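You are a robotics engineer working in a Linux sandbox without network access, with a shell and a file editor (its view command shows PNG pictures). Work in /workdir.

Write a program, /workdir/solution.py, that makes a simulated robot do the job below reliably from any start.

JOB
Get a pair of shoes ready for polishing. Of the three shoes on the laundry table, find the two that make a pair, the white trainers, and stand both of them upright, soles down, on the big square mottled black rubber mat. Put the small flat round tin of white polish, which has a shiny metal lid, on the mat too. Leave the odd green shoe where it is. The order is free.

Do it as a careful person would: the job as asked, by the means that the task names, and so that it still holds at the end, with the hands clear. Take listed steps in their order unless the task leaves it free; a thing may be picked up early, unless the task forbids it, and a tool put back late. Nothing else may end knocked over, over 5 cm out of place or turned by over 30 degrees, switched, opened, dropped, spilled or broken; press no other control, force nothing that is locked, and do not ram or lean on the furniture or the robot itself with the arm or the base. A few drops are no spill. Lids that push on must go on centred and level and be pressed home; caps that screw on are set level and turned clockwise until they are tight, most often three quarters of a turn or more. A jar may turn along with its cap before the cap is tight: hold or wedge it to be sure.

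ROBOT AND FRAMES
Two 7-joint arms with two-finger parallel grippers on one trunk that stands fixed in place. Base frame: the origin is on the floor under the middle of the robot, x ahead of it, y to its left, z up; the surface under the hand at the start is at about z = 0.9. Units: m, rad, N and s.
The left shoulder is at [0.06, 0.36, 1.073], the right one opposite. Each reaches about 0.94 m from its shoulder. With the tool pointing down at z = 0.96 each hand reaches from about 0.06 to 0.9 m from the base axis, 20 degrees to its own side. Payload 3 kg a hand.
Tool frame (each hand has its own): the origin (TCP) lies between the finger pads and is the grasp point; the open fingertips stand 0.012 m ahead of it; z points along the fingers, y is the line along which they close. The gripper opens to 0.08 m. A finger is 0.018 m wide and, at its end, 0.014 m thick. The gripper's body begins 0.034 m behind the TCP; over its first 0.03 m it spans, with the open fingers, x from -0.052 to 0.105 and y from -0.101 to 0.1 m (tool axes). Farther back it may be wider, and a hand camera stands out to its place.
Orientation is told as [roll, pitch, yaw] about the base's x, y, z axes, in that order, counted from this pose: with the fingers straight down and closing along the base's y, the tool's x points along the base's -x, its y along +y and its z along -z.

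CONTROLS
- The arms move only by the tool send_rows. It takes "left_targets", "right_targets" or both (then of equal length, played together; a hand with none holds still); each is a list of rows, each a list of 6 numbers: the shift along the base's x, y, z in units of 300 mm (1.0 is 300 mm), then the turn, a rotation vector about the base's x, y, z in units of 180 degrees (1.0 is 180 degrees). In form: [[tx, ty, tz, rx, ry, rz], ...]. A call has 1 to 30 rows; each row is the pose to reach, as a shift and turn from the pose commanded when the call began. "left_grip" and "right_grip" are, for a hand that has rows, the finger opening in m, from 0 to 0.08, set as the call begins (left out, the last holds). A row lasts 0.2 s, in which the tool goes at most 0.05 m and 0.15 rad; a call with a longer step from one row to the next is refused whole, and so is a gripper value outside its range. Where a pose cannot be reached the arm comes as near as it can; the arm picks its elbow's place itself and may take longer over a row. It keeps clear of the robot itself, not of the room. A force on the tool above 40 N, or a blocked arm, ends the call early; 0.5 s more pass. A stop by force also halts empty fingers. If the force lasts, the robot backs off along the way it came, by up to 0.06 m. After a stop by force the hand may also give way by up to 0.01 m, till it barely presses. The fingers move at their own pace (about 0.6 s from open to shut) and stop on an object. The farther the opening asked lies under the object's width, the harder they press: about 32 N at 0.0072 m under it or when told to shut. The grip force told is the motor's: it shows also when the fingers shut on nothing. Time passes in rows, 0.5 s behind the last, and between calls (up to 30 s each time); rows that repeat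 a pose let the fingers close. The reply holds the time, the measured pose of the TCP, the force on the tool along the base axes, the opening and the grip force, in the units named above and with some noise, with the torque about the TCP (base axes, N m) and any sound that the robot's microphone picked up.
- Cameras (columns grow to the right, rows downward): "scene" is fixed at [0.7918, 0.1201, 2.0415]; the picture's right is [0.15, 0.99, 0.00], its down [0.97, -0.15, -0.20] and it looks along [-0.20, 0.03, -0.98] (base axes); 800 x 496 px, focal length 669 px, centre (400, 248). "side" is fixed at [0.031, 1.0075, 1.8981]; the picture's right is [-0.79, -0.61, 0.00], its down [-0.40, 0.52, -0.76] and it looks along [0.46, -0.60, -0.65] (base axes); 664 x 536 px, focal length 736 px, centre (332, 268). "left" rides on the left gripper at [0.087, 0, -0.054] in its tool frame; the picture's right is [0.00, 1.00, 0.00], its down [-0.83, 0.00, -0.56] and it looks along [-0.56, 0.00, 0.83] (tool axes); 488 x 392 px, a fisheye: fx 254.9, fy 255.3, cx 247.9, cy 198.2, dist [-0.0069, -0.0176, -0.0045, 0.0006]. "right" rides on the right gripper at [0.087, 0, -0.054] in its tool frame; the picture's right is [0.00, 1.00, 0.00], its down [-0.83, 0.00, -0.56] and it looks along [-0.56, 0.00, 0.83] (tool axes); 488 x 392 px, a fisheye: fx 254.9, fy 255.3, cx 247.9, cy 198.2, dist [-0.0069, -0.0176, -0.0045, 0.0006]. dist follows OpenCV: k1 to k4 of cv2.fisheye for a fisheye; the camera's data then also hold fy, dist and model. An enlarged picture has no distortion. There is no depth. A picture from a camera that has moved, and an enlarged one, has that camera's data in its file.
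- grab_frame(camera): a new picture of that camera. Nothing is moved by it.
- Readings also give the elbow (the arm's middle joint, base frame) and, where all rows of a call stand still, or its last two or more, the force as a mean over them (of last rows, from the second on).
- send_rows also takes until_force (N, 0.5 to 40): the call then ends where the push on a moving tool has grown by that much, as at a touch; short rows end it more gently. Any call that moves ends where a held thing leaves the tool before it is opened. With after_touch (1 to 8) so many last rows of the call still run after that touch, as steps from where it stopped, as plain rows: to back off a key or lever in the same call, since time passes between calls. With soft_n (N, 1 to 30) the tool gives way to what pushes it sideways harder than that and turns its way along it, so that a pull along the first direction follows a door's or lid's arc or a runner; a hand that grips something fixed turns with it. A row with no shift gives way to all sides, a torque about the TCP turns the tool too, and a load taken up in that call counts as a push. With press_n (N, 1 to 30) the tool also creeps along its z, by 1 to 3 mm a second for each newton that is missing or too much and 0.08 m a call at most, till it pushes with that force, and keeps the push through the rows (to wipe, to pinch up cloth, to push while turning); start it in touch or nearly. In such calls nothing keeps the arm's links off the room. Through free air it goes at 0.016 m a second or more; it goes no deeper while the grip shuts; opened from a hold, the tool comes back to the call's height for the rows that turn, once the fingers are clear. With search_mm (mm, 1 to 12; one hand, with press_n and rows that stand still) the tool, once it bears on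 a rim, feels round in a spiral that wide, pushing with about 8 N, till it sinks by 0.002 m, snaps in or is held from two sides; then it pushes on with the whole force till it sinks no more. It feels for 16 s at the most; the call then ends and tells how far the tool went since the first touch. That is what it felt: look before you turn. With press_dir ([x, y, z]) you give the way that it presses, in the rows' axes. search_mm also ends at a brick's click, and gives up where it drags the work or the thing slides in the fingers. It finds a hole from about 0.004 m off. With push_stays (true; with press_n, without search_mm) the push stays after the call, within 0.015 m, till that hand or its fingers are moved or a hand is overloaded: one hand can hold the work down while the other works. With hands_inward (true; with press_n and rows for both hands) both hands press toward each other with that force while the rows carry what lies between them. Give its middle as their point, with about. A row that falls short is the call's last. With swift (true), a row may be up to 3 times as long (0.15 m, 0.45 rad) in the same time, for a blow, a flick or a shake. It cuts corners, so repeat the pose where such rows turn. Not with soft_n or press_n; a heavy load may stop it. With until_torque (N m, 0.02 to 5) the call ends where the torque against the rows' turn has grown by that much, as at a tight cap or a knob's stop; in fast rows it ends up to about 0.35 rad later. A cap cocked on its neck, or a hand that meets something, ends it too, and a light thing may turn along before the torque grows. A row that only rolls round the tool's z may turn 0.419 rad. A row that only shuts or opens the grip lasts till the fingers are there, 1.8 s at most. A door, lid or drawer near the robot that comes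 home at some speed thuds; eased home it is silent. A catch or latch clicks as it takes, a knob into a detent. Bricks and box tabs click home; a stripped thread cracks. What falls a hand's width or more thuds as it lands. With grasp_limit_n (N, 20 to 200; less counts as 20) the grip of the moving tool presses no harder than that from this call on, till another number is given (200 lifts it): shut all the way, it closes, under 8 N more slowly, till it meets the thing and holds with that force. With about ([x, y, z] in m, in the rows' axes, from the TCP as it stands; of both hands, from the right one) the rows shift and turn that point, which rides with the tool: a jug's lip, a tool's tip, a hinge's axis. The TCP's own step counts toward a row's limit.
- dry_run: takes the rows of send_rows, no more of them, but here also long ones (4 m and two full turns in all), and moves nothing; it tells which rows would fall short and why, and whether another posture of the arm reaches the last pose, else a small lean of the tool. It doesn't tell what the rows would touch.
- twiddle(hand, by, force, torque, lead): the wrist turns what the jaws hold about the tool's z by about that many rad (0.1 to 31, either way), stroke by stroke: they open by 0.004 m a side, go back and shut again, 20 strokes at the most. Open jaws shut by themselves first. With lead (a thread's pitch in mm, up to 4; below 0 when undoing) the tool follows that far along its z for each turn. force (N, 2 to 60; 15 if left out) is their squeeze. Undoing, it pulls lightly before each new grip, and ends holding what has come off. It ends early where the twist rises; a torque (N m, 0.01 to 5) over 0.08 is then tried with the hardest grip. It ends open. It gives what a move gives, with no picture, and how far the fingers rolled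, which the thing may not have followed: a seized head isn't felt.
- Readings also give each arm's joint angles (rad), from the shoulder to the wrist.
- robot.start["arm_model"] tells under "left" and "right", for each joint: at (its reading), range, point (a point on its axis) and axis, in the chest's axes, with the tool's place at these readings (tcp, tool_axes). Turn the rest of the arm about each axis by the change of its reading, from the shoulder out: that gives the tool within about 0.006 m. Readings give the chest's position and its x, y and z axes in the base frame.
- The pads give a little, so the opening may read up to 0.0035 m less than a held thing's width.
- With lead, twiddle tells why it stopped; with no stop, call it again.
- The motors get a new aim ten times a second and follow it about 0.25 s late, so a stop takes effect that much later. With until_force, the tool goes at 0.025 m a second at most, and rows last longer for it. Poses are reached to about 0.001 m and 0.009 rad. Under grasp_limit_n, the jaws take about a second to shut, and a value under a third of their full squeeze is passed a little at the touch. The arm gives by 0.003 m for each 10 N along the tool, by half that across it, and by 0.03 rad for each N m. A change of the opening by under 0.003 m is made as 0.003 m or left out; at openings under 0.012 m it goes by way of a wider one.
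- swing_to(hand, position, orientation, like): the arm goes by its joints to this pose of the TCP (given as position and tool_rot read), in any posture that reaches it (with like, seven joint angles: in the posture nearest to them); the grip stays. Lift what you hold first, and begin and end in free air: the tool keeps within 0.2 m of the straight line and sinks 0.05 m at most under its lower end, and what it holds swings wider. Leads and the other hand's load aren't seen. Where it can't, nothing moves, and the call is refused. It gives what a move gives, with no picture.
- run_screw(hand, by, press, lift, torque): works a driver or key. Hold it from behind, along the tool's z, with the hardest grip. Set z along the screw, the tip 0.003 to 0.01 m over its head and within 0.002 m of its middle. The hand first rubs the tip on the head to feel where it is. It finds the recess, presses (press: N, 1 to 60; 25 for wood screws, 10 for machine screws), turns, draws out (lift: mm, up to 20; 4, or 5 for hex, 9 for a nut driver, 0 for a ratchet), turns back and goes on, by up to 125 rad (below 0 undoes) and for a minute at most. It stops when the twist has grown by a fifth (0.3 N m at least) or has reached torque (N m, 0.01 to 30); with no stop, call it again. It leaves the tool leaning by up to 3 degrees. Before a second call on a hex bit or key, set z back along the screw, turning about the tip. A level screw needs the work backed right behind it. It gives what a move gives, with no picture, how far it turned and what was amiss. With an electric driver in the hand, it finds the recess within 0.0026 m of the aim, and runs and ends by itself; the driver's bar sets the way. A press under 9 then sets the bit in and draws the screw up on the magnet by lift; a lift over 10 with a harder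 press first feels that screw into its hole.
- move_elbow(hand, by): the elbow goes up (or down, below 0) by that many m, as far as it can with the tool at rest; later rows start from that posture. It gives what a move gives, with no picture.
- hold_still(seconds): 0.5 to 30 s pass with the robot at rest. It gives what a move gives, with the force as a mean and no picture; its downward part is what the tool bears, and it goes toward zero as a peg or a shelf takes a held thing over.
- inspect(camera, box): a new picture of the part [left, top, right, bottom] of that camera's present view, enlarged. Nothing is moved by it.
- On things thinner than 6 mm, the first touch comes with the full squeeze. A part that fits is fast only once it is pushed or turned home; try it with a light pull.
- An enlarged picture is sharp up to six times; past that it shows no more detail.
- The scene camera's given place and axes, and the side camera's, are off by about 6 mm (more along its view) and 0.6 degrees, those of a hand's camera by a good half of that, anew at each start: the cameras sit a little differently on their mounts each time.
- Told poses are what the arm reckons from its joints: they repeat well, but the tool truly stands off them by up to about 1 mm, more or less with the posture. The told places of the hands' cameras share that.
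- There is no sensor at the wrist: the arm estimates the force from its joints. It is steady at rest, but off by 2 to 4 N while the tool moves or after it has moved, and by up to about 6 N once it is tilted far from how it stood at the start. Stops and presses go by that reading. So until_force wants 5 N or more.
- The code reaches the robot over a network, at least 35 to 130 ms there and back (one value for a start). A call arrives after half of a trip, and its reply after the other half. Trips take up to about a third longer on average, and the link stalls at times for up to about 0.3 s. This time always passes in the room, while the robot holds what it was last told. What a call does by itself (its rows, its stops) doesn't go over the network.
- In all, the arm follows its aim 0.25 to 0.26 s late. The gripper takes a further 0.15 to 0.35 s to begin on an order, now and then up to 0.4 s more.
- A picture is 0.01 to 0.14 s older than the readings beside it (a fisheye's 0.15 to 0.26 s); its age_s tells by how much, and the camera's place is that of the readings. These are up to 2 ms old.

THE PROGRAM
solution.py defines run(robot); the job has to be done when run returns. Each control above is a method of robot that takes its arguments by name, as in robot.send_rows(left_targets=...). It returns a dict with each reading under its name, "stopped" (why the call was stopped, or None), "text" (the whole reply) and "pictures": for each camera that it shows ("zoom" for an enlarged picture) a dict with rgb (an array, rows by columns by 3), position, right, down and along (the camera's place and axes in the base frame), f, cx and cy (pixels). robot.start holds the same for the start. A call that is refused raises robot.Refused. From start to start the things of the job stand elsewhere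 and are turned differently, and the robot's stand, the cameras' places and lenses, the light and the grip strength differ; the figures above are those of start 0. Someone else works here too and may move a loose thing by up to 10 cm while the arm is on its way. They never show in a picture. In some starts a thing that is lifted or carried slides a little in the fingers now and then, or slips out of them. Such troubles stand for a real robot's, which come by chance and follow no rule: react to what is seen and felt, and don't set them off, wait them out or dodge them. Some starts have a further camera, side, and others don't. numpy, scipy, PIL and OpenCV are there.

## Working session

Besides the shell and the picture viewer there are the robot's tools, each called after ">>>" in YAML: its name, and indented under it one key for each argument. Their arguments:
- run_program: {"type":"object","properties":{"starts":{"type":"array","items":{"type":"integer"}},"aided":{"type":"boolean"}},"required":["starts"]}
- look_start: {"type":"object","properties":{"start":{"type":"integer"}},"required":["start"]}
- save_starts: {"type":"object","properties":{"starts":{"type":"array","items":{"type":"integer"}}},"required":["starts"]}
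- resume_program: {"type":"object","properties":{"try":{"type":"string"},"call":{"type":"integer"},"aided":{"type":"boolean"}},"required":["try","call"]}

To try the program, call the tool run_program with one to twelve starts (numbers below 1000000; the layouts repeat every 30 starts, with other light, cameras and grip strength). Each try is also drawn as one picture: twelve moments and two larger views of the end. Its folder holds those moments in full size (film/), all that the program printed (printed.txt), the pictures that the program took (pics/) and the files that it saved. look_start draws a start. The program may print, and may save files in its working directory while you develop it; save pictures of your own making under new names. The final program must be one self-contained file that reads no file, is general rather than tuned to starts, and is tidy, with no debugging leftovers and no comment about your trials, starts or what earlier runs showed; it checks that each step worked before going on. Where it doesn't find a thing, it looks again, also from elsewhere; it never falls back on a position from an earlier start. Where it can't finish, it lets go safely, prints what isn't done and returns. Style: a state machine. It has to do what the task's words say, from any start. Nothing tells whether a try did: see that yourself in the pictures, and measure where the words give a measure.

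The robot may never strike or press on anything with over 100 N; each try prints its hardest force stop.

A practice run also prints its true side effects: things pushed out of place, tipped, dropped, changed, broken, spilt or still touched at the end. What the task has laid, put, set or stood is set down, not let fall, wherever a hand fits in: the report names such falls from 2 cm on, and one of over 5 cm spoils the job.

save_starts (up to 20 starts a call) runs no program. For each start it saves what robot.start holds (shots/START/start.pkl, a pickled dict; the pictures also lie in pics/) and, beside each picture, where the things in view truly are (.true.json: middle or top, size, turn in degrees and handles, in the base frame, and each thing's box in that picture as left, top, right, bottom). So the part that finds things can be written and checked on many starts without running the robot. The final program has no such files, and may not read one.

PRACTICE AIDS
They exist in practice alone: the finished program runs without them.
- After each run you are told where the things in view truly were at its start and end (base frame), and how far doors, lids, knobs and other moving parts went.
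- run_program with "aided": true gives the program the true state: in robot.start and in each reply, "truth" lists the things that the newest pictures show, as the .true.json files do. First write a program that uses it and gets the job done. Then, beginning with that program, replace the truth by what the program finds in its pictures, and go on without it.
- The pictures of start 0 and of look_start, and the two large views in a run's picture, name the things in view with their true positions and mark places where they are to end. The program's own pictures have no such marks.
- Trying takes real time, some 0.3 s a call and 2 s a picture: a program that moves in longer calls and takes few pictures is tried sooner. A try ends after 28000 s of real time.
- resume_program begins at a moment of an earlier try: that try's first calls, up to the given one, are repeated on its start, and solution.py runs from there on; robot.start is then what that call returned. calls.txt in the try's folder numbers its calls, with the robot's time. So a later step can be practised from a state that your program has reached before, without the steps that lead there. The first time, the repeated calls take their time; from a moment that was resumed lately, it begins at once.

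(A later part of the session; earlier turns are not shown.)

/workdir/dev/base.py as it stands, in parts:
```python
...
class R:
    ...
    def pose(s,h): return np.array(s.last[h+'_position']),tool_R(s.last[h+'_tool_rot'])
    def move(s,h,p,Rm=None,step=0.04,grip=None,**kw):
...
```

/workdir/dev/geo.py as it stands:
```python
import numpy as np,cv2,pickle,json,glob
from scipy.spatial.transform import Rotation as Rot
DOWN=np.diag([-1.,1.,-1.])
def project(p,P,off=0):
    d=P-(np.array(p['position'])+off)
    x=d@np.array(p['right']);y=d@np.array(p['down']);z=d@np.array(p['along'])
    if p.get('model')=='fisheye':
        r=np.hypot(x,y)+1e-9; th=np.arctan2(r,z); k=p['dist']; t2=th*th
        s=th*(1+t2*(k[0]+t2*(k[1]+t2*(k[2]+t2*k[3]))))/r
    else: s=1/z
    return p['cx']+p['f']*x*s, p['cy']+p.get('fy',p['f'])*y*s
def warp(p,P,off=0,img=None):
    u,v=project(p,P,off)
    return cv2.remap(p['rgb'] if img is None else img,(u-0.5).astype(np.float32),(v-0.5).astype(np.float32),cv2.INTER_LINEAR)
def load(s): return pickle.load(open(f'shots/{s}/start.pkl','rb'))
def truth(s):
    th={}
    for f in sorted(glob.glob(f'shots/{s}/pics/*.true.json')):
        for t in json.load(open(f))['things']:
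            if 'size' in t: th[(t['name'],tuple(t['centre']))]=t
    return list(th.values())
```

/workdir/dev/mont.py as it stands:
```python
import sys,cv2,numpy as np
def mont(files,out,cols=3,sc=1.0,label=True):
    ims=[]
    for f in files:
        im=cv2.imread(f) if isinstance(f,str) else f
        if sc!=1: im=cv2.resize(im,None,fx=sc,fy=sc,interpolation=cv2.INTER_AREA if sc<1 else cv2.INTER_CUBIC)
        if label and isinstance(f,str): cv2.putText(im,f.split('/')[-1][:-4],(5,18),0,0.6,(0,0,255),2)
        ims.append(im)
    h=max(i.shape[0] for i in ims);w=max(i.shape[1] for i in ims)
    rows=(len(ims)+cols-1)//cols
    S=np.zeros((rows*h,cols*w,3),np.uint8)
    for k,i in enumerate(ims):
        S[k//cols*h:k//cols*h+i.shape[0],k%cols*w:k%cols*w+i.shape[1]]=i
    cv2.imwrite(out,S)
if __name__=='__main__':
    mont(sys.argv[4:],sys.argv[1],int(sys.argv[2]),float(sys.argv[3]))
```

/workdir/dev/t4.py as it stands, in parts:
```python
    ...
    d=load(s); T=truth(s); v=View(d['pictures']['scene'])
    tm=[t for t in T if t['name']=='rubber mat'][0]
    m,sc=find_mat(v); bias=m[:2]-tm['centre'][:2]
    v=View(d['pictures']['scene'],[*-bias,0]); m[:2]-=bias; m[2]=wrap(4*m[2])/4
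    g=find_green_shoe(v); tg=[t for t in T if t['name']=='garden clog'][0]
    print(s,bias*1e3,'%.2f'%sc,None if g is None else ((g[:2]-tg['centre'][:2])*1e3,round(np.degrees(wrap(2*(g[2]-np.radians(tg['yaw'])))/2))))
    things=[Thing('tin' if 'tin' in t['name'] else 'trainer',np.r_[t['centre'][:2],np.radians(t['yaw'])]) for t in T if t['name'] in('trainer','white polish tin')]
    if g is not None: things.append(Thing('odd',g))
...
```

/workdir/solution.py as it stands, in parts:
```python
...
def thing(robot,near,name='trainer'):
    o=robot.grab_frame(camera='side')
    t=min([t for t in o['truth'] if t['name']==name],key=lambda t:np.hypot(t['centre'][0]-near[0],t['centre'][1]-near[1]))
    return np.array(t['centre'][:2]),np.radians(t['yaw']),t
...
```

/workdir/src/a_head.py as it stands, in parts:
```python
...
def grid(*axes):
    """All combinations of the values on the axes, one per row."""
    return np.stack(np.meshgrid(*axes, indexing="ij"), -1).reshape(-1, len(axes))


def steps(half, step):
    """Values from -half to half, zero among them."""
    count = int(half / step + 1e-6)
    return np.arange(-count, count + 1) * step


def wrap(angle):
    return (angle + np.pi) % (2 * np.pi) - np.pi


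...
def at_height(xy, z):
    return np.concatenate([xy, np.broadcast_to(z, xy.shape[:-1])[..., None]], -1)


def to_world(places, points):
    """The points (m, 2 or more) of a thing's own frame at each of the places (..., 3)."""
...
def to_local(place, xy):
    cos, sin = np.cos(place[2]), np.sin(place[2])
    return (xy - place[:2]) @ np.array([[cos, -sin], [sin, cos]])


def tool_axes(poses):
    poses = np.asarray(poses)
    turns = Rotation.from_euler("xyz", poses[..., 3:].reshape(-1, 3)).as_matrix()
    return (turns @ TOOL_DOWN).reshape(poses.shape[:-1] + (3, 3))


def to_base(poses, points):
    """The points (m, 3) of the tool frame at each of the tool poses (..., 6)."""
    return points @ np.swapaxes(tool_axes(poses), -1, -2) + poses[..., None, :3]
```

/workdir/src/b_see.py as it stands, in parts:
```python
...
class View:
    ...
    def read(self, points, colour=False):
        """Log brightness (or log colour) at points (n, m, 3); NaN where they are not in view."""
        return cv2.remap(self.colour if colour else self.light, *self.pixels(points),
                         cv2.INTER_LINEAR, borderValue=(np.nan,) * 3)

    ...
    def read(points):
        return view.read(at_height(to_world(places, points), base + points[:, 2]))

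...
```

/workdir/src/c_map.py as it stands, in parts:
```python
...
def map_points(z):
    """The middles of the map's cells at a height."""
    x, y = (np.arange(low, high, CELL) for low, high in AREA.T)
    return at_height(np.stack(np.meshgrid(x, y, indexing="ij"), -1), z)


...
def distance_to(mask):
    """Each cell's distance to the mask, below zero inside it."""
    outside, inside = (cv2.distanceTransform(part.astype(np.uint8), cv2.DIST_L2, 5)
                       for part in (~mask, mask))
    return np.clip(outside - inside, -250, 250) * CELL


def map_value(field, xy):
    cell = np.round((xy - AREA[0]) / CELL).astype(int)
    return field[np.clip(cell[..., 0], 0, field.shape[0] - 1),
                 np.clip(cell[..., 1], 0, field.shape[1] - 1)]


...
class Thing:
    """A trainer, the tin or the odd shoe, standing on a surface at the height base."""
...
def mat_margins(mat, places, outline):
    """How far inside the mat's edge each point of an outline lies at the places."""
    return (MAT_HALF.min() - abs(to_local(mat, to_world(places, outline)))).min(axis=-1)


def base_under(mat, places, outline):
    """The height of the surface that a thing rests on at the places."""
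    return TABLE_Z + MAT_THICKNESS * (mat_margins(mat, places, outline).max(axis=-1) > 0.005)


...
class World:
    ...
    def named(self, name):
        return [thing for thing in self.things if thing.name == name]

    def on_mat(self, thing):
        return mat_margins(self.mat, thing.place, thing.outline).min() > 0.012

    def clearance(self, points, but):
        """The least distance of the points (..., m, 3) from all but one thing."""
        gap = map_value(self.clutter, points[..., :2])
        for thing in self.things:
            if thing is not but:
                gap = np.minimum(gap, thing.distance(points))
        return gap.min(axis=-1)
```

View /workdir/dev/m.png

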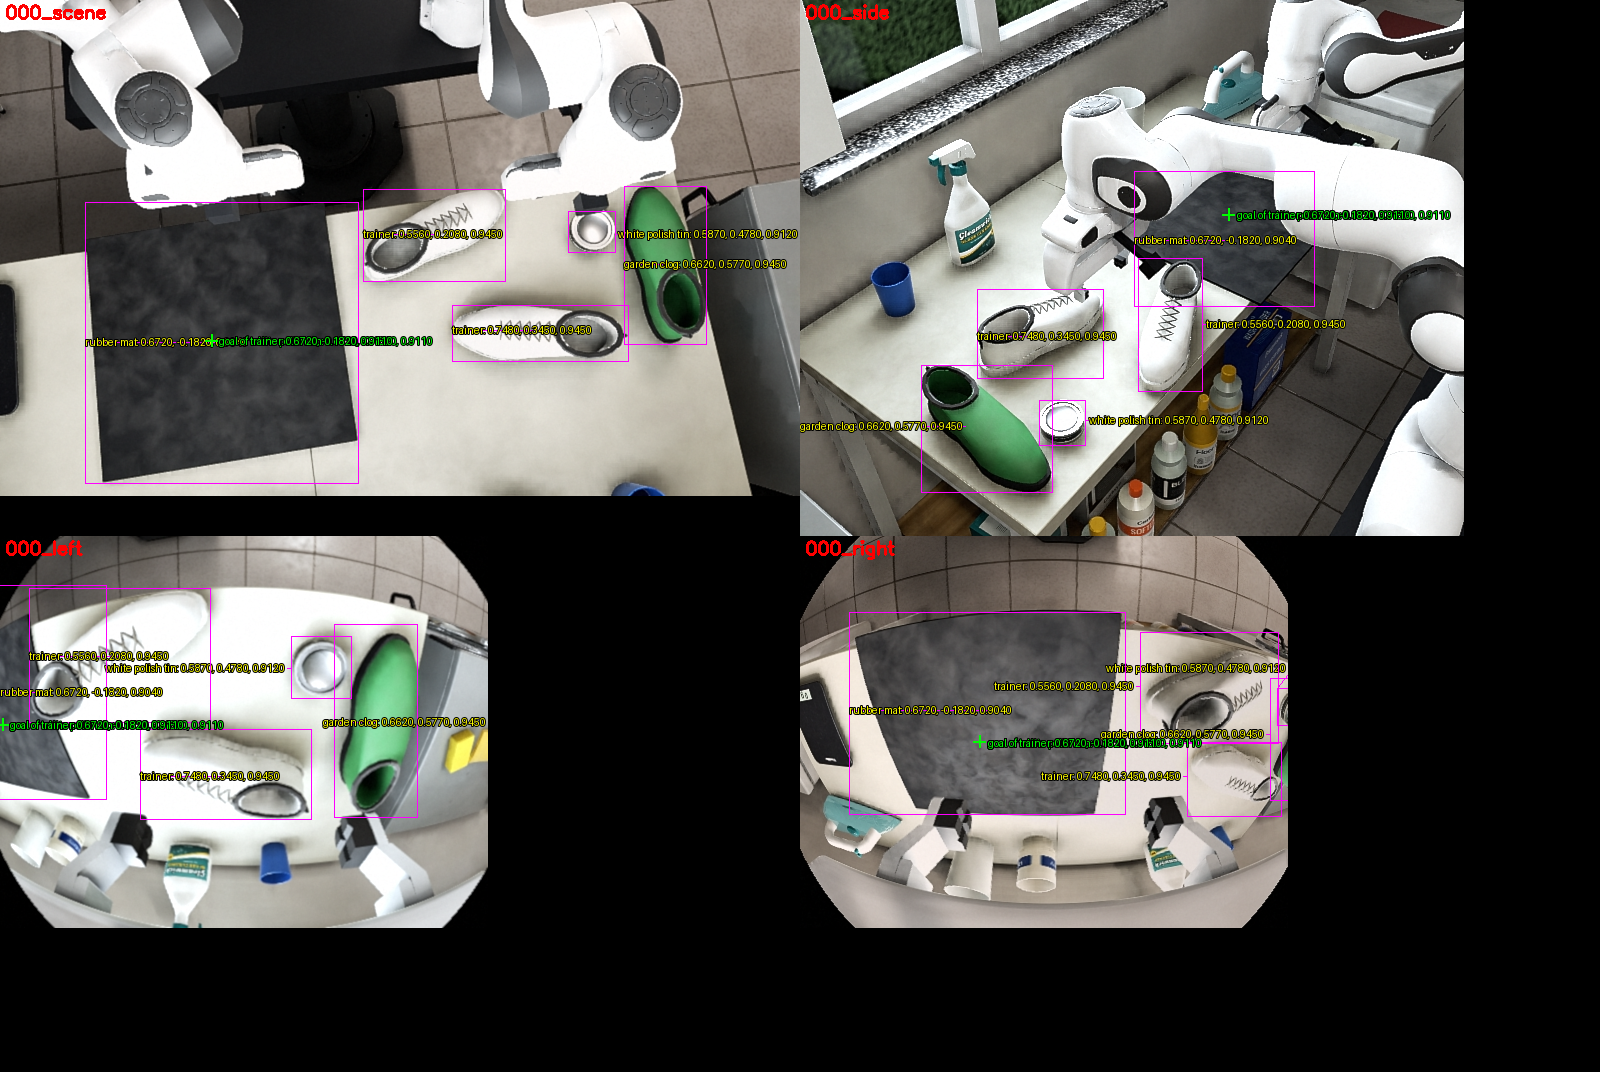

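```bash
cd /workdir; python3 - <<'E'
import sys; sys.path.insert(0,'dev')
from geo import *
for s in range(20):
    d=load(s)
    print(s,d['chest position'],d['left_position'],d['left_tool_rot'],d['right_position'],d['right_tool_rot'],np.round(d['pictures']['scene']['position'],2),round(d['pictures']['scene']['f']),d['pictures']['scene']['rgb'].shape)
E
ls runs runs/*/pics | head -60; cat runs/006*/calls.txt | head -20
```

```text
0 [0.0001, -0.0003, 1.073] [0.5698, 0.3813, 1.1758] [0.0, 0.0, 0.0] [0.5156, -0.0686, 1.1932] [0.0, 0.0, 0.0] [0.79 0.12 2.04] 669 (496, 800, 3)
1 [0.0001, -0.0001, 1.0729] [0.5383, 0.2927, 1.1832] [0.002, 0.001, 0.002] [0.6679, -0.1307, 1.1171] [0.0, 0.0, 0.0] [ 0.96 -0.1   2.08] 645 (496, 800, 3)
2 [0.0, -0.0, 1.0733] [0.5112, 0.3312, 1.1535] [0.0, 0.0, -0.002] [0.5792, -0.2412, 1.1942] [0.0, 0.0, 0.0] [0.78 0.25 2.07] 496 (496, 800, 3)
3 [0.0, 0.0002, 1.0729] [0.4488, 0.2563, 1.1593] [0.0, 0.0, 0.0] [0.4996, -0.1477, 1.1938] [0.002, -0.003, 0.0] [ 0.81 -0.11  2.08] 494 (496, 800, 3)
4 [-0.0001, 0.0, 1.0731] [0.5767, 0.3328, 1.1703] [0.002, 0.0, -0.002] [0.5616, -0.1538, 1.1151] [0.0, 0.0, 0.0] [0.88 0.02 2.16] 575 (496, 800, 3)
5 [0.0, 0.0002, 1.073] [0.6288, 0.303, 1.105] [0.0, 0.0, 0.002] [0.5031, -0.218, 1.1891] [0.0, 0.0, 0.0] [ 0.62 -0.35  1.98] 394 (496, 800, 3)
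6 [0.0001, 0.0001, 1.0731] [0.5864, 0.1344, 1.1179] [0.0, 0.0, 0.0] [0.4756, -0.2218, 1.105] [0.0, 0.0, 0.0] [ 0.8  -0.03  2.14] 580 (496, 800, 3)
7 [0.0002, -0.0002, 1.0729] [0.4725, 0.3343, 1.1412] [0.0, 0.0, 0.0] [0.6817, -0.1387, 1.1293] [0.0, 0.0, -0.002] [0.73 0.27 2.11] 629 (496, 800, 3)
8 [-0.0001, -0.0001, 1.073] [0.5427, 0.4196, 1.1323] [0.0, 0.0, 0.0] [0.5209, -0.0272, 1.1992] [0.0, 0.0, 0.0] [0.95 0.21 2.02] 601 (496, 800, 3)
9 [0.0, -0.0, 1.0729] [0.496, 0.3225, 1.1684] [0.0, 0.0, 0.0] [0.4086, -0.0379, 1.1054] [0.0, 0.0, 0.0] [ 0.88 -0.19  2.04] 555 (496, 800, 3)
10 [-0.0, -0.0001, 1.0729] [0.5148, 0.1377, 1.1899] [0.002, 0.001, 0.002] [0.4856, -0.2604, 1.1597] [0.0, 0.0, 0.0] [ 0.79 -0.09  2.04] 651 (496, 800, 3)
11 [0.0002, 0.0, 1.0731] [0.5347, 0.3445, 1.1295] [0.0, 0.0, -0.002] [0.6132, -0.1289, 1.134] [0.0, 0.0, 0.0] [0.59 0.43 2.07] 618 (496, 800, 3)
12 [-0.0001, 0.0001, 1.0731] [0.4656, 0.237, 1.1784] [0.0, 0.0, 0.0] [0.5964, -0.1576, 1.2107] [0.0, 0.0, 0.0] [0.79 0.35 2.05] 442 (496, 800, 3)
13 [0.0, -0.0001, 1.0729] [0.4962, 0.286, 1.1574] [0.0, 0.0, 0.0] [0.5563, -0.1708, 1.1399] [0.0, 0.0, 0.0] [ 0.68 -0.09  2.11] 414 (496, 800, 3)
14 [0.0001, -0.0001, 1.0731] [0.5815, 0.3147, 1.1074] [0.0, 0.0, 0.0] [0.5863, -0.1306, 1.1363] [0.0, 0.0, 0.0] [0.82 0.21 2.02] 472 (496, 800, 3)
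15 [-0.0, 0.0, 1.0729] [0.5636, 0.2045, 1.1939] [0.0, -0.002, 0.002] [0.6303, -0.2497, 1.1473] [0.0, 0.0, 0.0] [0.95 0.19 2.03] 681 (496, 800, 3)
16 [-0.0, -0.0, 1.073] [0.4794, 0.2807, 1.1128] [0.0, 0.002, 0.0] [0.5868, -0.2131, 1.1052] [0.0, 0.0, 0.002] [0.52 0.24 2.08] 681 (496, 800, 3)
17 [0.0001, 0.0001, 1.0731] [0.5251, 0.3459, 1.2067] [0.0, -0.002, 0.0] [0.5058, -0.0979, 1.1445] [0.0, 0.0, 0.0] [0.72 0.03 2.14] 478 (496, 800, 3)
18 [-0.0001, 0.0002, 1.0729] [0.4615, 0.369, 1.1667] [0.0, 0.0, 0.0] [0.6893, -0.1021, 1.1252] [0.0, 0.0, 0.0] [0.55 0.39 2.05] 521 (496, 800, 3)
19 [-0.0001, 0.0001, 1.073] [0.5812, 0.2609, 1.1378] [0.0, 0.0, 0.0] [0.5644, -0.1855, 1.1223] [0.0, 0.0, 0.0] [0.96 0.05 2.06] 645 (496, 800, 3)
runs:
002_start0
003_start0
004_start17
005_start17
006_start17

runs/002_start0/pics:
000_left.json
000_left.png
000_right.json
000_right.png
000_scene.json
000_scene.png
000_side.json
000_side.png
002_zoom.json
002_zoom.png
003_zoom.json
003_zoom.png
004_zoom.json
004_zoom.png
005_zoom.json
005_zoom.png
006_zoom.json
006_zoom.png
008_left.json
008_left.png
009_zoom.json
009_zoom.png
012_left.json
012_left.png

runs/003_start0/pics:
000_left.json
000_left.png
000_right.json
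000_right.png
000_scene.json
000_scene.png
000_side.json
000_side.png
012_side.json
012_side.png
013_left.json
013_left.png
018_side.json
018_side.png
028_side.json
028_side.png
029_left.json
029_left.png
034_side.json
034_side.png
045_side.json
045_side.png
046_left.json
046_left.png
051_side.json
051_side.png
1 3.6 s send_rows
2 6.8 s send_rows
3 6.9 s grab_frame
4 8.1 s send_rows
5 8.9 s send_rows
6 12.9 s send_rows
7 14.9 s send_rows
8 15.0 s grab_frame
9 16.0 s send_rows
10 17.0 s send_rows
11 18.0 s send_rows
12 21.6 s hold_still
13 21.7 s grab_frame
14 23.3 s send_rows
15 25.3 s send_rows
16 26.3 s send_rows
17 26.4 s grab_frame
18 27.2 s send_rows
19 28.1 s send_rows
20 32.1 s send_rows
```

```bash
cd /workdir; cat > src/d_plan.py <<'E'


# ---------------------------------------------------------------- what the arms can do

SHOULDERS = {"left": np.array([0.06, 0.36, 1.073]), "right": np.array([0.06, -0.36, 1.073])}
WRIST_BACK, WRIST_ASIDE = 0.207, 0.088
MAX_STRETCH = 0.712
MAX_TWIST = 2.6
FINGERTIP = 0.012

# Tool frame: the open fingers, and the outline of the gripper's body with its camera.
FINGER_POINTS = grid([-0.009, 0.009], [-0.054, 0.054], [FINGERTIP])
BODY_POINTS = np.array([(x, sign * y, z) for sign in (-1, 1) for z in (-0.034, -0.08) for x, y in (
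    (-0.052, 0.02), (-0.035, 0.06), (-0.025, 0.101), (0.025, 0.101), (0.06, 0.045), (0.105, 0.03))])
HAND_POINTS = np.vstack([FINGER_POINTS, BODY_POINTS])


def stretch(hand, poses):
    """The distance from the shoulder to the wrist's bend."""
    along = tool_axes(poses)[..., 2]
    arm = poses[..., :3] - WRIST_BACK * along - SHOULDERS[hand]
    ahead = (arm * along).sum(axis=-1)
    aside = np.linalg.norm(arm - ahead[..., None] * along, axis=-1)
    return np.hypot(aside - WRIST_ASIDE, ahead)


def middle_yaw(hand, poses):
    """The tool's yaw that puts the last joint in the middle of its range."""
    x, y = np.moveaxis(poses[..., :2] - SHOULDERS[hand][:2], -1, 0)
    return np.arctan2(y, x) + (-np.pi / 4 if hand == "left" else np.pi / 4)


def unwrapped(hand, poses):
    poses = np.array(poses, float)
    middle = middle_yaw(hand, poses)
    poses[..., 5] = middle + wrap(poses[..., 5] - middle)
    return poses


def drawn_in(hand, pose, limit):
    """The pose, moved level toward the shoulder until the arm's stretch is within the limit."""
    inward = np.zeros(6)
    inward[:2] = SHOULDERS[hand][:2] - pose[:2]
    poses = pose + np.arange(0, 0.6, 0.005)[:, None] * inward
    return poses[np.argmax(stretch(hand, poses) <= limit)]


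def strain(hand, poses):
    """A cost that grows near the arm's limits and is infinite beyond them."""
    spare_reach = MAX_STRETCH - stretch(hand, poses)
    spare_twist = MAX_TWIST - abs(poses[..., 5] - middle_yaw(hand, poses))
    cost = 60 * np.maximum(0.025 - spare_reach, 0) + 2 * np.maximum(0.3 - spare_twist, 0)
    return np.where((spare_reach < 0) | (spare_twist < 0), np.inf, cost)


def crowding(gap):
    """A cost that grows as a gap closes and is infinite where it has closed."""
    return np.where(gap < 0, np.inf, 80 * np.maximum(0.025 - gap, 0))


@dataclass(frozen=True)
class Grasp:
    """How a hand holds a thing, told in the thing's own frame."""
    hand: str
    turn: float
    pitch: float
    roll: float
    along: float   # The TCP's place ahead of the thing's middle,
    height: float  # and over its foot.
    entry: float   # The open fingers come down this far behind the grasp, where a shoe is slimmer.
    hover: float   # From this far over the grasp the fingers clear every shoe.

    def poses(self, places, base, back=0.0, up=0.0):
        aside = -FINGERTIP * np.sin(self.roll) * np.cos(self.turn)
        xy = to_world(places, np.array([[self.along - back, aside]]))[..., 0, :]
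        return unwrapped(self.hand, np.stack(np.broadcast_arrays(
            xy[..., 0], xy[..., 1], base + self.height + up,
            self.roll, self.pitch, places[..., 2] + self.turn), axis=-1))


# A shoe is straddled over its centre of mass. Leaning the hand adds reach, but the camera may
# dip only over the toe.
SHOE_GRASPS = [
    Grasp(hand, turn, pitch, roll, -0.018, min(0.061 + 0.028 * abs(pitch) + 0.04 * abs(roll), 0.077),
          entry=0.035, hover=0.057)
    for hand, turn, pitch, roll in product(HANDS, (0, np.pi), steps(0.48, 0.24), steps(0.22, 0.11))
    if turn or pitch >= 0]
TIN_GRASPS = [Grasp(hand, 0.0, pitch, 0.0, 0.0, 0.015 + 0.006 * abs(pitch), entry=0.0, hover=0.105)
              for hand, pitch in product(HANDS, (-0.2, 0.0, 0.2, 0.4))]


# ---------------------------------------------------------------- planning a move

# On the mat the trainers stand side by side in two lanes, which leaves the near left for the tin.
LANES = (-0.125, 0.005)
TIN_SPOT = np.array([-0.1, 0.135])
HEADINGS = np.radians(np.arange(0, 360, 15))

# Heights over the table at which a thing is carried, each with its cost.
CARRY_HEIGHTS = ((0.04, 0.0), (0.125, 8.0))
RELAY_COST = 2.0


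@dataclass
class Move:
    """One thing's way, in one grasp, through the places of a route."""
    thing: Thing
    grasp: Grasp
    route: np.ndarray
    height: float
    cost: float


class Planner:
    """Chooses the next move for the table as it was last seen."""

    def __init__(self, world, setbacks):
        self.world = world
        self.setbacks = setbacks

    def next_move(self):
        trainers = [thing for thing in self.world.named("trainer") if self.lane_of(thing) is None]
        tins = [thing for thing in self.world.named("tin") if not self.world.on_mat(thing)]
        for things in (trainers, tins):
            moves = [move for thing in things for move in self.moves(thing)]
            if moves:
                return min(moves, key=lambda move: move.cost)
        return None

    def lane_of(self, trainer):
        across = to_local(self.world.mat, trainer.place[:2])[1]
        askew = abs(np.sin(trainer.place[2] - self.world.mat[2])) > 0.3
        if askew or not self.world.on_mat(trainer):
            return None
        return next((lane for lane in LANES if abs(across - lane) < 0.035), None)

    def goals(self, thing):
        """The places on the mat where the thing may end, and a cost for each."""
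        mat = self.world.mat
        if thing.is_tin:
            spots = grid(steps(0.14, 0.02), np.arange(0.075, 0.15, 0.015), HEADINGS)
            cost = 10 * np.linalg.norm(spots[:, :2] - TIN_SPOT, axis=1)
        else:
            taken = [self.lane_of(other) for other in self.world.named("trainer")]
            lane = next(lane for lane in LANES if lane not in taken)
            offsets = grid(steps(0.04, 0.02), steps(0.02, 0.01), steps(0.1, 0.1))
            spots = np.vstack([offsets + [0, lane, heading] for heading in (0, np.pi)])
            cost = np.tile(abs(offsets) @ [15, 40, 4], 2)
        places = np.column_stack([to_world(mat, spots), mat[2] + spots[:, 2]])
        well_inside = mat_margins(mat, places, thing.outline).min(axis=-1) > 0.024
        return places, np.where(well_inside, cost + self.room_cost(thing, places), np.inf)

    def stages(self, thing):
        """The places, wholly on or off the mat, where the thing may wait to be gripped anew."""
        places = grid(np.arange(0.54, 0.8, 0.03), np.arange(-0.3, 0.5, 0.03), HEADINGS[::2])
        margins = mat_margins(self.world.mat, places, thing.outline)
        level = (margins.min(axis=-1) > 0.024) | (margins.max(axis=-1) < -0.02)
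        return places, np.where(level, self.room_cost(thing, places), np.inf)

    def room_cost(self, thing, places):
        """What speaks against standing the thing at the places: neighbours, or the table's edge."""
        footprint = to_world(places, thing.outline)
        on_table = map_value(self.world.table, footprint).max(axis=-1) < 0.005
        gap = self.world.clearance(at_height(footprint, TABLE_Z), thing)
        return np.where(on_table, crowding(gap - 0.008), np.inf)

    def hold_cost(self, thing, grasp, places, back=0.0):
        """What speaks against coming down on the thing with this grasp at the places."""
        base = base_under(self.world.mat, places, thing.outline)
        low = np.stack([grasp.poses(places, base), grasp.poses(places, base, back)])
        gap = self.world.clearance(to_base(low, HAND_POINTS), thing).min(axis=0)
        effort = strain(grasp.hand, low + [0, 0, grasp.hover, 0, 0, 0]).max(axis=0)
        return effort + crowding(gap) + 1.5 * abs(grasp.pitch) + 5 * abs(grasp.roll)

    def moves(self, thing):
        """The most promising moves of the thing, to its goal or to a stage on the way there."""
        grasps = TIN_GRASPS if thing.is_tin else SHOE_GRASPS
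        goals, goal_cost = possible(*self.goals(thing))
        stages, stage_cost = possible(*self.stages(thing))
        onward = np.full(len(stages), np.inf)
        for grasp in grasps:
            finish = np.min(goal_cost + self.hold_cost(thing, grasp, goals), initial=np.inf)
            if np.isfinite(finish):
                onward = np.minimum(onward, finish + self.hold_cost(thing, grasp, stages, grasp.entry))
        ends, end_cost = possible(np.vstack([goals, stages]),
                                  np.concatenate([goal_cost, stage_cost + onward + RELAY_COST]))

        starts = grid(*thing.place[:2, None], HEADINGS) if thing.is_tin else thing.place[None]
        options = []
        for grasp in grasps:
            setback = 2.0 * self.setbacks.count((thing.name, grasp))
            for start, pick in zip(*possible(starts, self.hold_cost(thing, grasp, starts, grasp.entry))):
                turn = grasp.poses(ends, 0.0)[:, 5] - grasp.poses(start, 0.0)[5]
                way = np.linalg.norm(ends[:, :2] - start[:2], axis=1)
                cost = setback + pick + end_cost + self.hold_cost(thing, grasp, ends)
                cost += 0.25 * abs(turn) + 2 * way
                options += [(cost[i], grasp, start, np.array([*ends[i, :2], start[2] + turn[i]]))
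                            for i in np.argsort(cost)[:3] if np.isfinite(cost[i])]
        options.sort(key=lambda option: option[0])
        moves = (self.routed(thing, *option) for option in options[:20])
        return [move for move in moves if np.isfinite(move.cost)]

    def routed(self, thing, cost, grasp, start, end):
        """The move from start to end by the best of the routes that bend and turn at one point."""
        bends = np.vstack([(start[:2] + end[:2]) / 2,
                           grid(np.arange(0.54, 0.88, 0.04), np.linspace(start[1], end[1], 5))])
        headings = start[2] + (end[2] - start[2]) * np.array([(0.5, 0.5), (0, 0), (1, 1), (0, 1)])
        routes = np.array([[start, (*bend, before), (*bend, after), end]
                           for bend in bends for before, after in headings])
        legs = np.diff(routes, axis=1)
        length = np.linalg.norm(legs * [1, 1, 0.12], axis=-1)
        places = routes[:, :-1, None] + np.linspace(0, 1, 14)[:, None] * legs[:, :, None]

        footprint = to_world(places, thing.outline)
        beside = self.world.clearance(at_height(footprint, TABLE_Z), thing)
        edge = -map_value(self.world.table, places[..., :2])
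        risk = 2 + 300 * np.clip(0.03 - beside, 0, 0.05) + 500 * np.maximum(0.06 - edge, 0)
        detour = (risk.mean(axis=-1) * length).sum(axis=-1)
        moves = []
        for height, price in CARRY_HEIGHTS:
            poses = grasp.poses(places, TABLE_Z + height)
            points = np.concatenate([at_height(footprint, TABLE_Z + height),
                                     to_base(poses, HAND_POINTS)], axis=-2)
            gap = self.world.clearance(points, thing).min(axis=(1, 2))
            tightest = min(0.008, self.world.clearance(points[0, 0, 0], thing) - 0.001)
            free = (gap > tightest) & np.isfinite(strain(grasp.hand, poses)).all(axis=(1, 2))
            total = np.where(free, cost + price + detour, np.inf)
            moves.append(Move(thing, grasp, routes[total.argmin()], height, total.min()))
        return min(moves, key=lambda move: move.cost)


def possible(places, cost):
    """Those places, with their costs, whose cost is finite."""
    return places[np.isfinite(cost)], cost[np.isfinite(cost)]
E
cat > dev/t5.py <<'E'
import sys,time; sys.path.insert(0,'dev')
from geo import load,truth
from mont import mont
exec(''.join(open(f'src/{n}.py').read() for n in('a_head','b_see','c_map','d_plan')))
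np.set_printoptions(precision=2,suppress=True,linewidth=200)
def world_of(s):
    T=truth(s); P=lambda t:np.r_[t['centre'][:2],np.radians(t['yaw'])]
    m=P([t for t in T if t['name']=='rubber mat'][0]); m[2]=wrap(4*m[2])/4
    N={'trainer':'trainer','white polish tin':'tin','garden clog':'odd'}
    things=[Thing(N[t['name']],P(t)) for t in T if t['name'] in N]
    xy=map_points(0.)[...,:2]
    table=distance_to((xy[...,0]>0.49)&(xy[...,0]<1.1)&(xy[...,1]<0.68))
    clutter=distance_to(xy[...,0]>0.99)
    return World(m,things,table,clutter)
def px(xy): return np.round(np.stack([(0.8-xy[...,1])*400,(1.1-xy[...,0])*400],-1)).astype(np.int32)
def play(w,im=None,log=print):
    for k in range(8):
        if all(w.on_mat(t) for t in w.things if t.name!='odd'): return k
        t0=time.time(); mv=Planner(w,[]).next_move()
        if mv is None: log('   NO MOVE'); return None
        g=mv.grasp
        log(f'   {mv.thing.name:8}{g.hand:6} turn {g.turn:.0f} p {g.pitch:.2f} r {g.roll:.2f} h {mv.height} cost {mv.cost:.1f}',mv.route[0],'->',mv.route[-1],'mat',to_local(w.mat,mv.route[-1,:2]),'%.1fs'%(time.time()-t0))
        if im is not None:
            c=(255,0,0) if g.hand=='left' else (0,0,255)
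            cv2.polylines(im,[px(mv.route[:,:2])],False,c,1)
            cv2.polylines(im,[cv2.convexHull(px(to_world(mv.route[-1],mv.thing.outline)))],True,c,1)
            cv2.putText(im,str(k),tuple(int(v) for v in px(mv.route[-1,:2])),0,0.5,c,1)
        mv.thing.place=mv.route[-1].copy(); mv.thing.base=float(base_under(w.mat,mv.thing.place,mv.thing.outline))
if __name__=='__main__':
    ims=[]
    for s in range(20):
        w=world_of(s); print(s)
        im=np.full((280,580,3),255,np.uint8); cv2.putText(im,str(s),(5,20),0,0.7,(0,0,0),2)
        cv2.fillConvexPoly(im,cv2.convexHull(px(to_world(w.mat,grid([-.205,.205],[-.205,.205])))),(220,220,220))
        for t in w.things: cv2.fillConvexPoly(im,cv2.convexHull(px(to_world(t.place,t.outline))),(0,200,0) if t.name=='odd' else (150,150,150))
        play(w,im); ims.append(im)
    mont(ims,'dev/m.png',4,0.8)
E
time python3 dev/t5.py
```

```text
< truncated: earlier output is in /tmp/bash_jobs.1000/6c78190f17dc/stdout >
3.6 [0.63 0.18 2.09] -> [0.63 0.18 2.09] mat [-0.06  0.42] 5.2s
   trainer left   turn 3 p 0.00 r 0.00 h 0.04 cost 3.6 [0.63 0.18 2.09] -> [0.63 0.18 2.09] mat [-0.06  0.42] 5.0s
   trainer left   turn 3 p 0.00 r 0.00 h 0.04 cost 3.6 [0.63 0.18 2.09] -> [0.63 0.18 2.09] mat [-0.06  0.42] 5.0s
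   trainer left   turn 3 p 0.00 r 0.00 h 0.04 cost 3.6 [0.63 0.18 2.09] -> [0.63 0.18 2.09] mat [-0.06  0.42] 5.2s
5
   trainer left   turn 3 p 0.00 r 0.00 h 0.04 cost 3.8 [0.79 0.1  0.02] -> [0.78 0.09 0.  ] mat [0.09 0.36] 7.8s
   trainer right  turn 3 p 0.48 r 0.00 h 0.04 cost 3.7 [0.78 0.09 0.  ] -> [ 0.69 -0.4   0.  ] mat [ 0.   -0.12] 7.9s
   trainer left   turn 3 p 0.00 r 0.00 h 0.04 cost 3.6 [0.57 0.14 1.57] -> [0.57 0.15 1.57] mat [-0.12  0.42] 4.4s
   trainer left   turn 3 p 0.00 r 0.00 h 0.04 cost 3.6 [0.57 0.15 1.57] -> [0.57 0.15 1.57] mat [-0.12  0.42] 4.6s
   trainer left   turn 3 p 0.00 r 0.00 h 0.04 cost 3.6 [0.57 0.15 1.57] -> [0.57 0.15 1.57] mat [-0.12  0.42] 4.7s
   trainer left   turn 3 p 0.00 r 0.00 h 0.04 cost 3.6 [0.57 0.15 1.57] -> [0.57 0.15 1.57] mat [-0.12  0.42] 4.8s
   trainer left   turn 3 p 0.00 r 0.00 h 0.04 cost 3.6 [0.57 0.15 1.57] -> [0.57 0.15 1.57] mat [-0.12  0.42] 4.6s
   trainer left   turn 3 p 0.00 r 0.00 h 0.04 cost 3.6 [0.57 0.15 1.57] -> [0.57 0.15 1.57] mat [-0.12  0.42] 4.6s
6
   trainer left   turn 3 p 0.00 r 0.00 h 0.04 cost 2.2 [0.55 0.   1.4 ] -> [ 0.54 -0.    1.57] mat [-0.11  0.38] 8.1s
   trainer left   turn 3 p 0.00 r 0.00 h 0.04 cost 2.0 [ 0.54 -0.    1.57] -> [ 0.54 -0.    1.57] mat [-0.11  0.38] 8.0s
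   trainer left   turn 3 p 0.00 r 0.00 h 0.04 cost 2.0 [ 0.54 -0.    1.57] -> [ 0.54 -0.    1.57] mat [-0.11  0.38] 7.9s
   trainer left   turn 3 p 0.00 r 0.00 h 0.04 cost 2.0 [ 0.54 -0.    1.57] -> [ 0.54 -0.    1.57] mat [-0.11  0.38] 8.7s
   trainer left   turn 3 p 0.00 r 0.00 h 0.04 cost 2.0 [ 0.54 -0.    1.57] -> [ 0.54 -0.    1.57] mat [-0.11  0.38] 8.7s
   trainer left   turn 3 p 0.00 r 0.00 h 0.04 cost 2.0 [ 0.54 -0.    1.57] -> [ 0.54 -0.    1.57] mat [-0.11  0.38] 8.3s
   trainer left   turn 3 p 0.00 r 0.00 h 0.04 cost 2.0 [ 0.54 -0.    1.57] -> [ 0.54 -0.    1.57] mat [-0.11  0.38] 8.2s
   trainer left   turn 3 p 0.00 r 0.00 h 0.04 cost 2.0 [ 0.54 -0.    1.57] -> [ 0.54 -0.    1.57] mat [-0.11  0.38] 8.1s
7
   trainer left   turn 0 p 0.00 r 0.00 h 0.04 cost 3.3 [0.8  0.26 0.82] -> [ 0.69 -0.03  0.52] mat [0.01 0.09] 8.9s
   trainer right  turn 0 p 0.00 r 0.00 h 0.04 cost 1.0 [ 0.69 -0.03  0.52] -> [ 0.72 -0.25  0.17] mat [-0.   -0.12] 8.8s
   trainer left   turn 3 p 0.00 r 0.00 h 0.04 cost 3.7 [0.59 0.28 1.57] -> [0.57 0.24 1.57] mat [-0.06  0.38] 4.7s
   trainer right  turn 0 p 0.00 r -0.11 h 0.04 cost 3.5 [0.57 0.24 1.57] -> [ 0.7  -0.12  0.17] mat [-0.    0.01] 4.8s
   tin     left   turn 0 p 0.00 r 0.00 h 0.04 cost 2.1 [0.55 0.51 4.71] -> [ 0.58 -0.01  4.63] mat [-0.1   0.13] 5.6s
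8
   trainer left   turn 3 p 0.00 r 0.00 h 0.04 cost 2.2 [0.61 0.18 1.78] -> [0.6  0.18 2.09] mat [-0.09  0.35] 8.1s
   trainer left   turn 3 p 0.00 r 0.00 h 0.04 cost 2.1 [0.6  0.18 2.09] -> [0.6  0.18 2.09] mat [-0.09  0.35] 8.4s
   trainer left   turn 3 p 0.00 r 0.00 h 0.04 cost 2.1 [0.6  0.18 2.09] -> [0.6  0.18 2.09] mat [-0.09  0.35] 8.1s
   trainer left   turn 3 p 0.00 r 0.00 h 0.04 cost 2.1 [0.6  0.18 2.09] -> [0.6  0.18 2.09] mat [-0.09  0.35] 8.4s
   trainer left   turn 3 p 0.00 r 0.00 h 0.04 cost 2.1 [0.6  0.18 2.09] -> [0.6  0.18 2.09] mat [-0.09  0.35] 8.7s
   trainer left   turn 3 p 0.00 r 0.00 h 0.04 cost 2.1 [0.6  0.18 2.09] -> [0.6  0.18 2.09] mat [-0.09  0.35] 8.3s
   trainer left   turn 3 p 0.00 r 0.00 h 0.04 cost 2.1 [0.6  0.18 2.09] -> [0.6  0.18 2.09] mat [-0.09  0.35] 8.4s
   trainer left   turn 3 p 0.00 r 0.00 h 0.04 cost 2.1 [0.6  0.18 2.09] -> [0.6  0.18 2.09] mat [-0.09  0.35] 8.2s
9
   trainer left   turn 3 p 0.00 r 0.00 h 0.04 cost 2.3 [0.6  0.28 1.59] -> [0.57 0.21 1.57] mat [-0.15  0.38] 8.1s
   trainer left   turn 3 p 0.00 r 0.00 h 0.04 cost 2.0 [0.57 0.21 1.57]
Still running in the background as job /tmp/bash_jobs.1000/6c78190f17dc (pid 1868).
```

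```bash
kill -- -$(cat /tmp/bash_jobs.1000/6c78190f17dc/pid) 2>/dev/null; cd /workdir; ls src; ps aux | grep t5 | head -3; grep -n "def moves" -A32 src/d_plan.py | head -50
```

```text
a_head.py
b_see.py
c_map.py
d_plan.py
agent     1898  0.0  0.0   4320  2692 ?        S    17:44   0:00 grep t5
175:    def moves(self, thing):
176-        """The most promising moves of the thing, to its goal or to a stage on the way there."""
177-        grasps = TIN_GRASPS if thing.is_tin else SHOE_GRASPS
178-        goals, goal_cost = possible(*self.goals(thing))
179-        stages, stage_cost = possible(*self.stages(thing))
180-        onward = np.full(len(stages), np.inf)
181-        for grasp in grasps:
182-            finish = np.min(goal_cost + self.hold_cost(thing, grasp, goals), initial=np.inf)
183-            if np.isfinite(finish):
184-                onward = np.minimum(onward, finish + self.hold_cost(thing, grasp, stages, grasp.entry))
185-        ends, end_cost = possible(np.vstack([goals, stages]),
186-                                  np.concatenate([goal_cost, stage_cost + onward + RELAY_COST]))
187-
188-        starts = grid(*thing.place[:2, None], HEADINGS) if thing.is_tin else thing.place[None]
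189-        options = []
190-        for grasp in grasps:
191-            setback = 2.0 * self.setbacks.count((thing.name, grasp))
192-            for start, pick in zip(*possible(starts, self.hold_cost(thing, grasp, starts, grasp.entry))):
193-                turn = grasp.poses(ends, 0.0)[:, 5] - grasp.poses(start, 0.0)[5]
194-                way = np.linalg.norm(ends[:, :2] - start[:2], axis=1)
195-                cost = setback + pick + end_cost + self.hold_cost(thing, grasp, ends)
196-                cost += 0.25 * abs(turn) + 2 * way
197-                options += [(cost[i], grasp, start, np.array([*ends[i, :2], start[2] + turn[i]]))
198-                            for i in np.argsort(cost)[:3] if np.isfinite(cost[i])]
199-        options.sort(key=lambda option: option[0])
200-        moves = (self.routed(thing, *option) for option in options[:20])
201-        return [move for move in moves if np.isfinite(move.cost)]
202-
203-    def routed(self, thing, cost, grasp, start, end):
204-        """The move from start to end by the best of the routes that bend and turn at one point."""
205-        bends = np.vstack([(start[:2] + end[:2]) / 2,
206-                           grid(np.arange(0.54, 0.88, 0.04), np.linspace(start[1], end[1], 5))])
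207-        headings = start[2] + (end[2] - start[2]) * np.array([(0.5, 0.5), (0, 0), (1, 1), (0, 1)])
```

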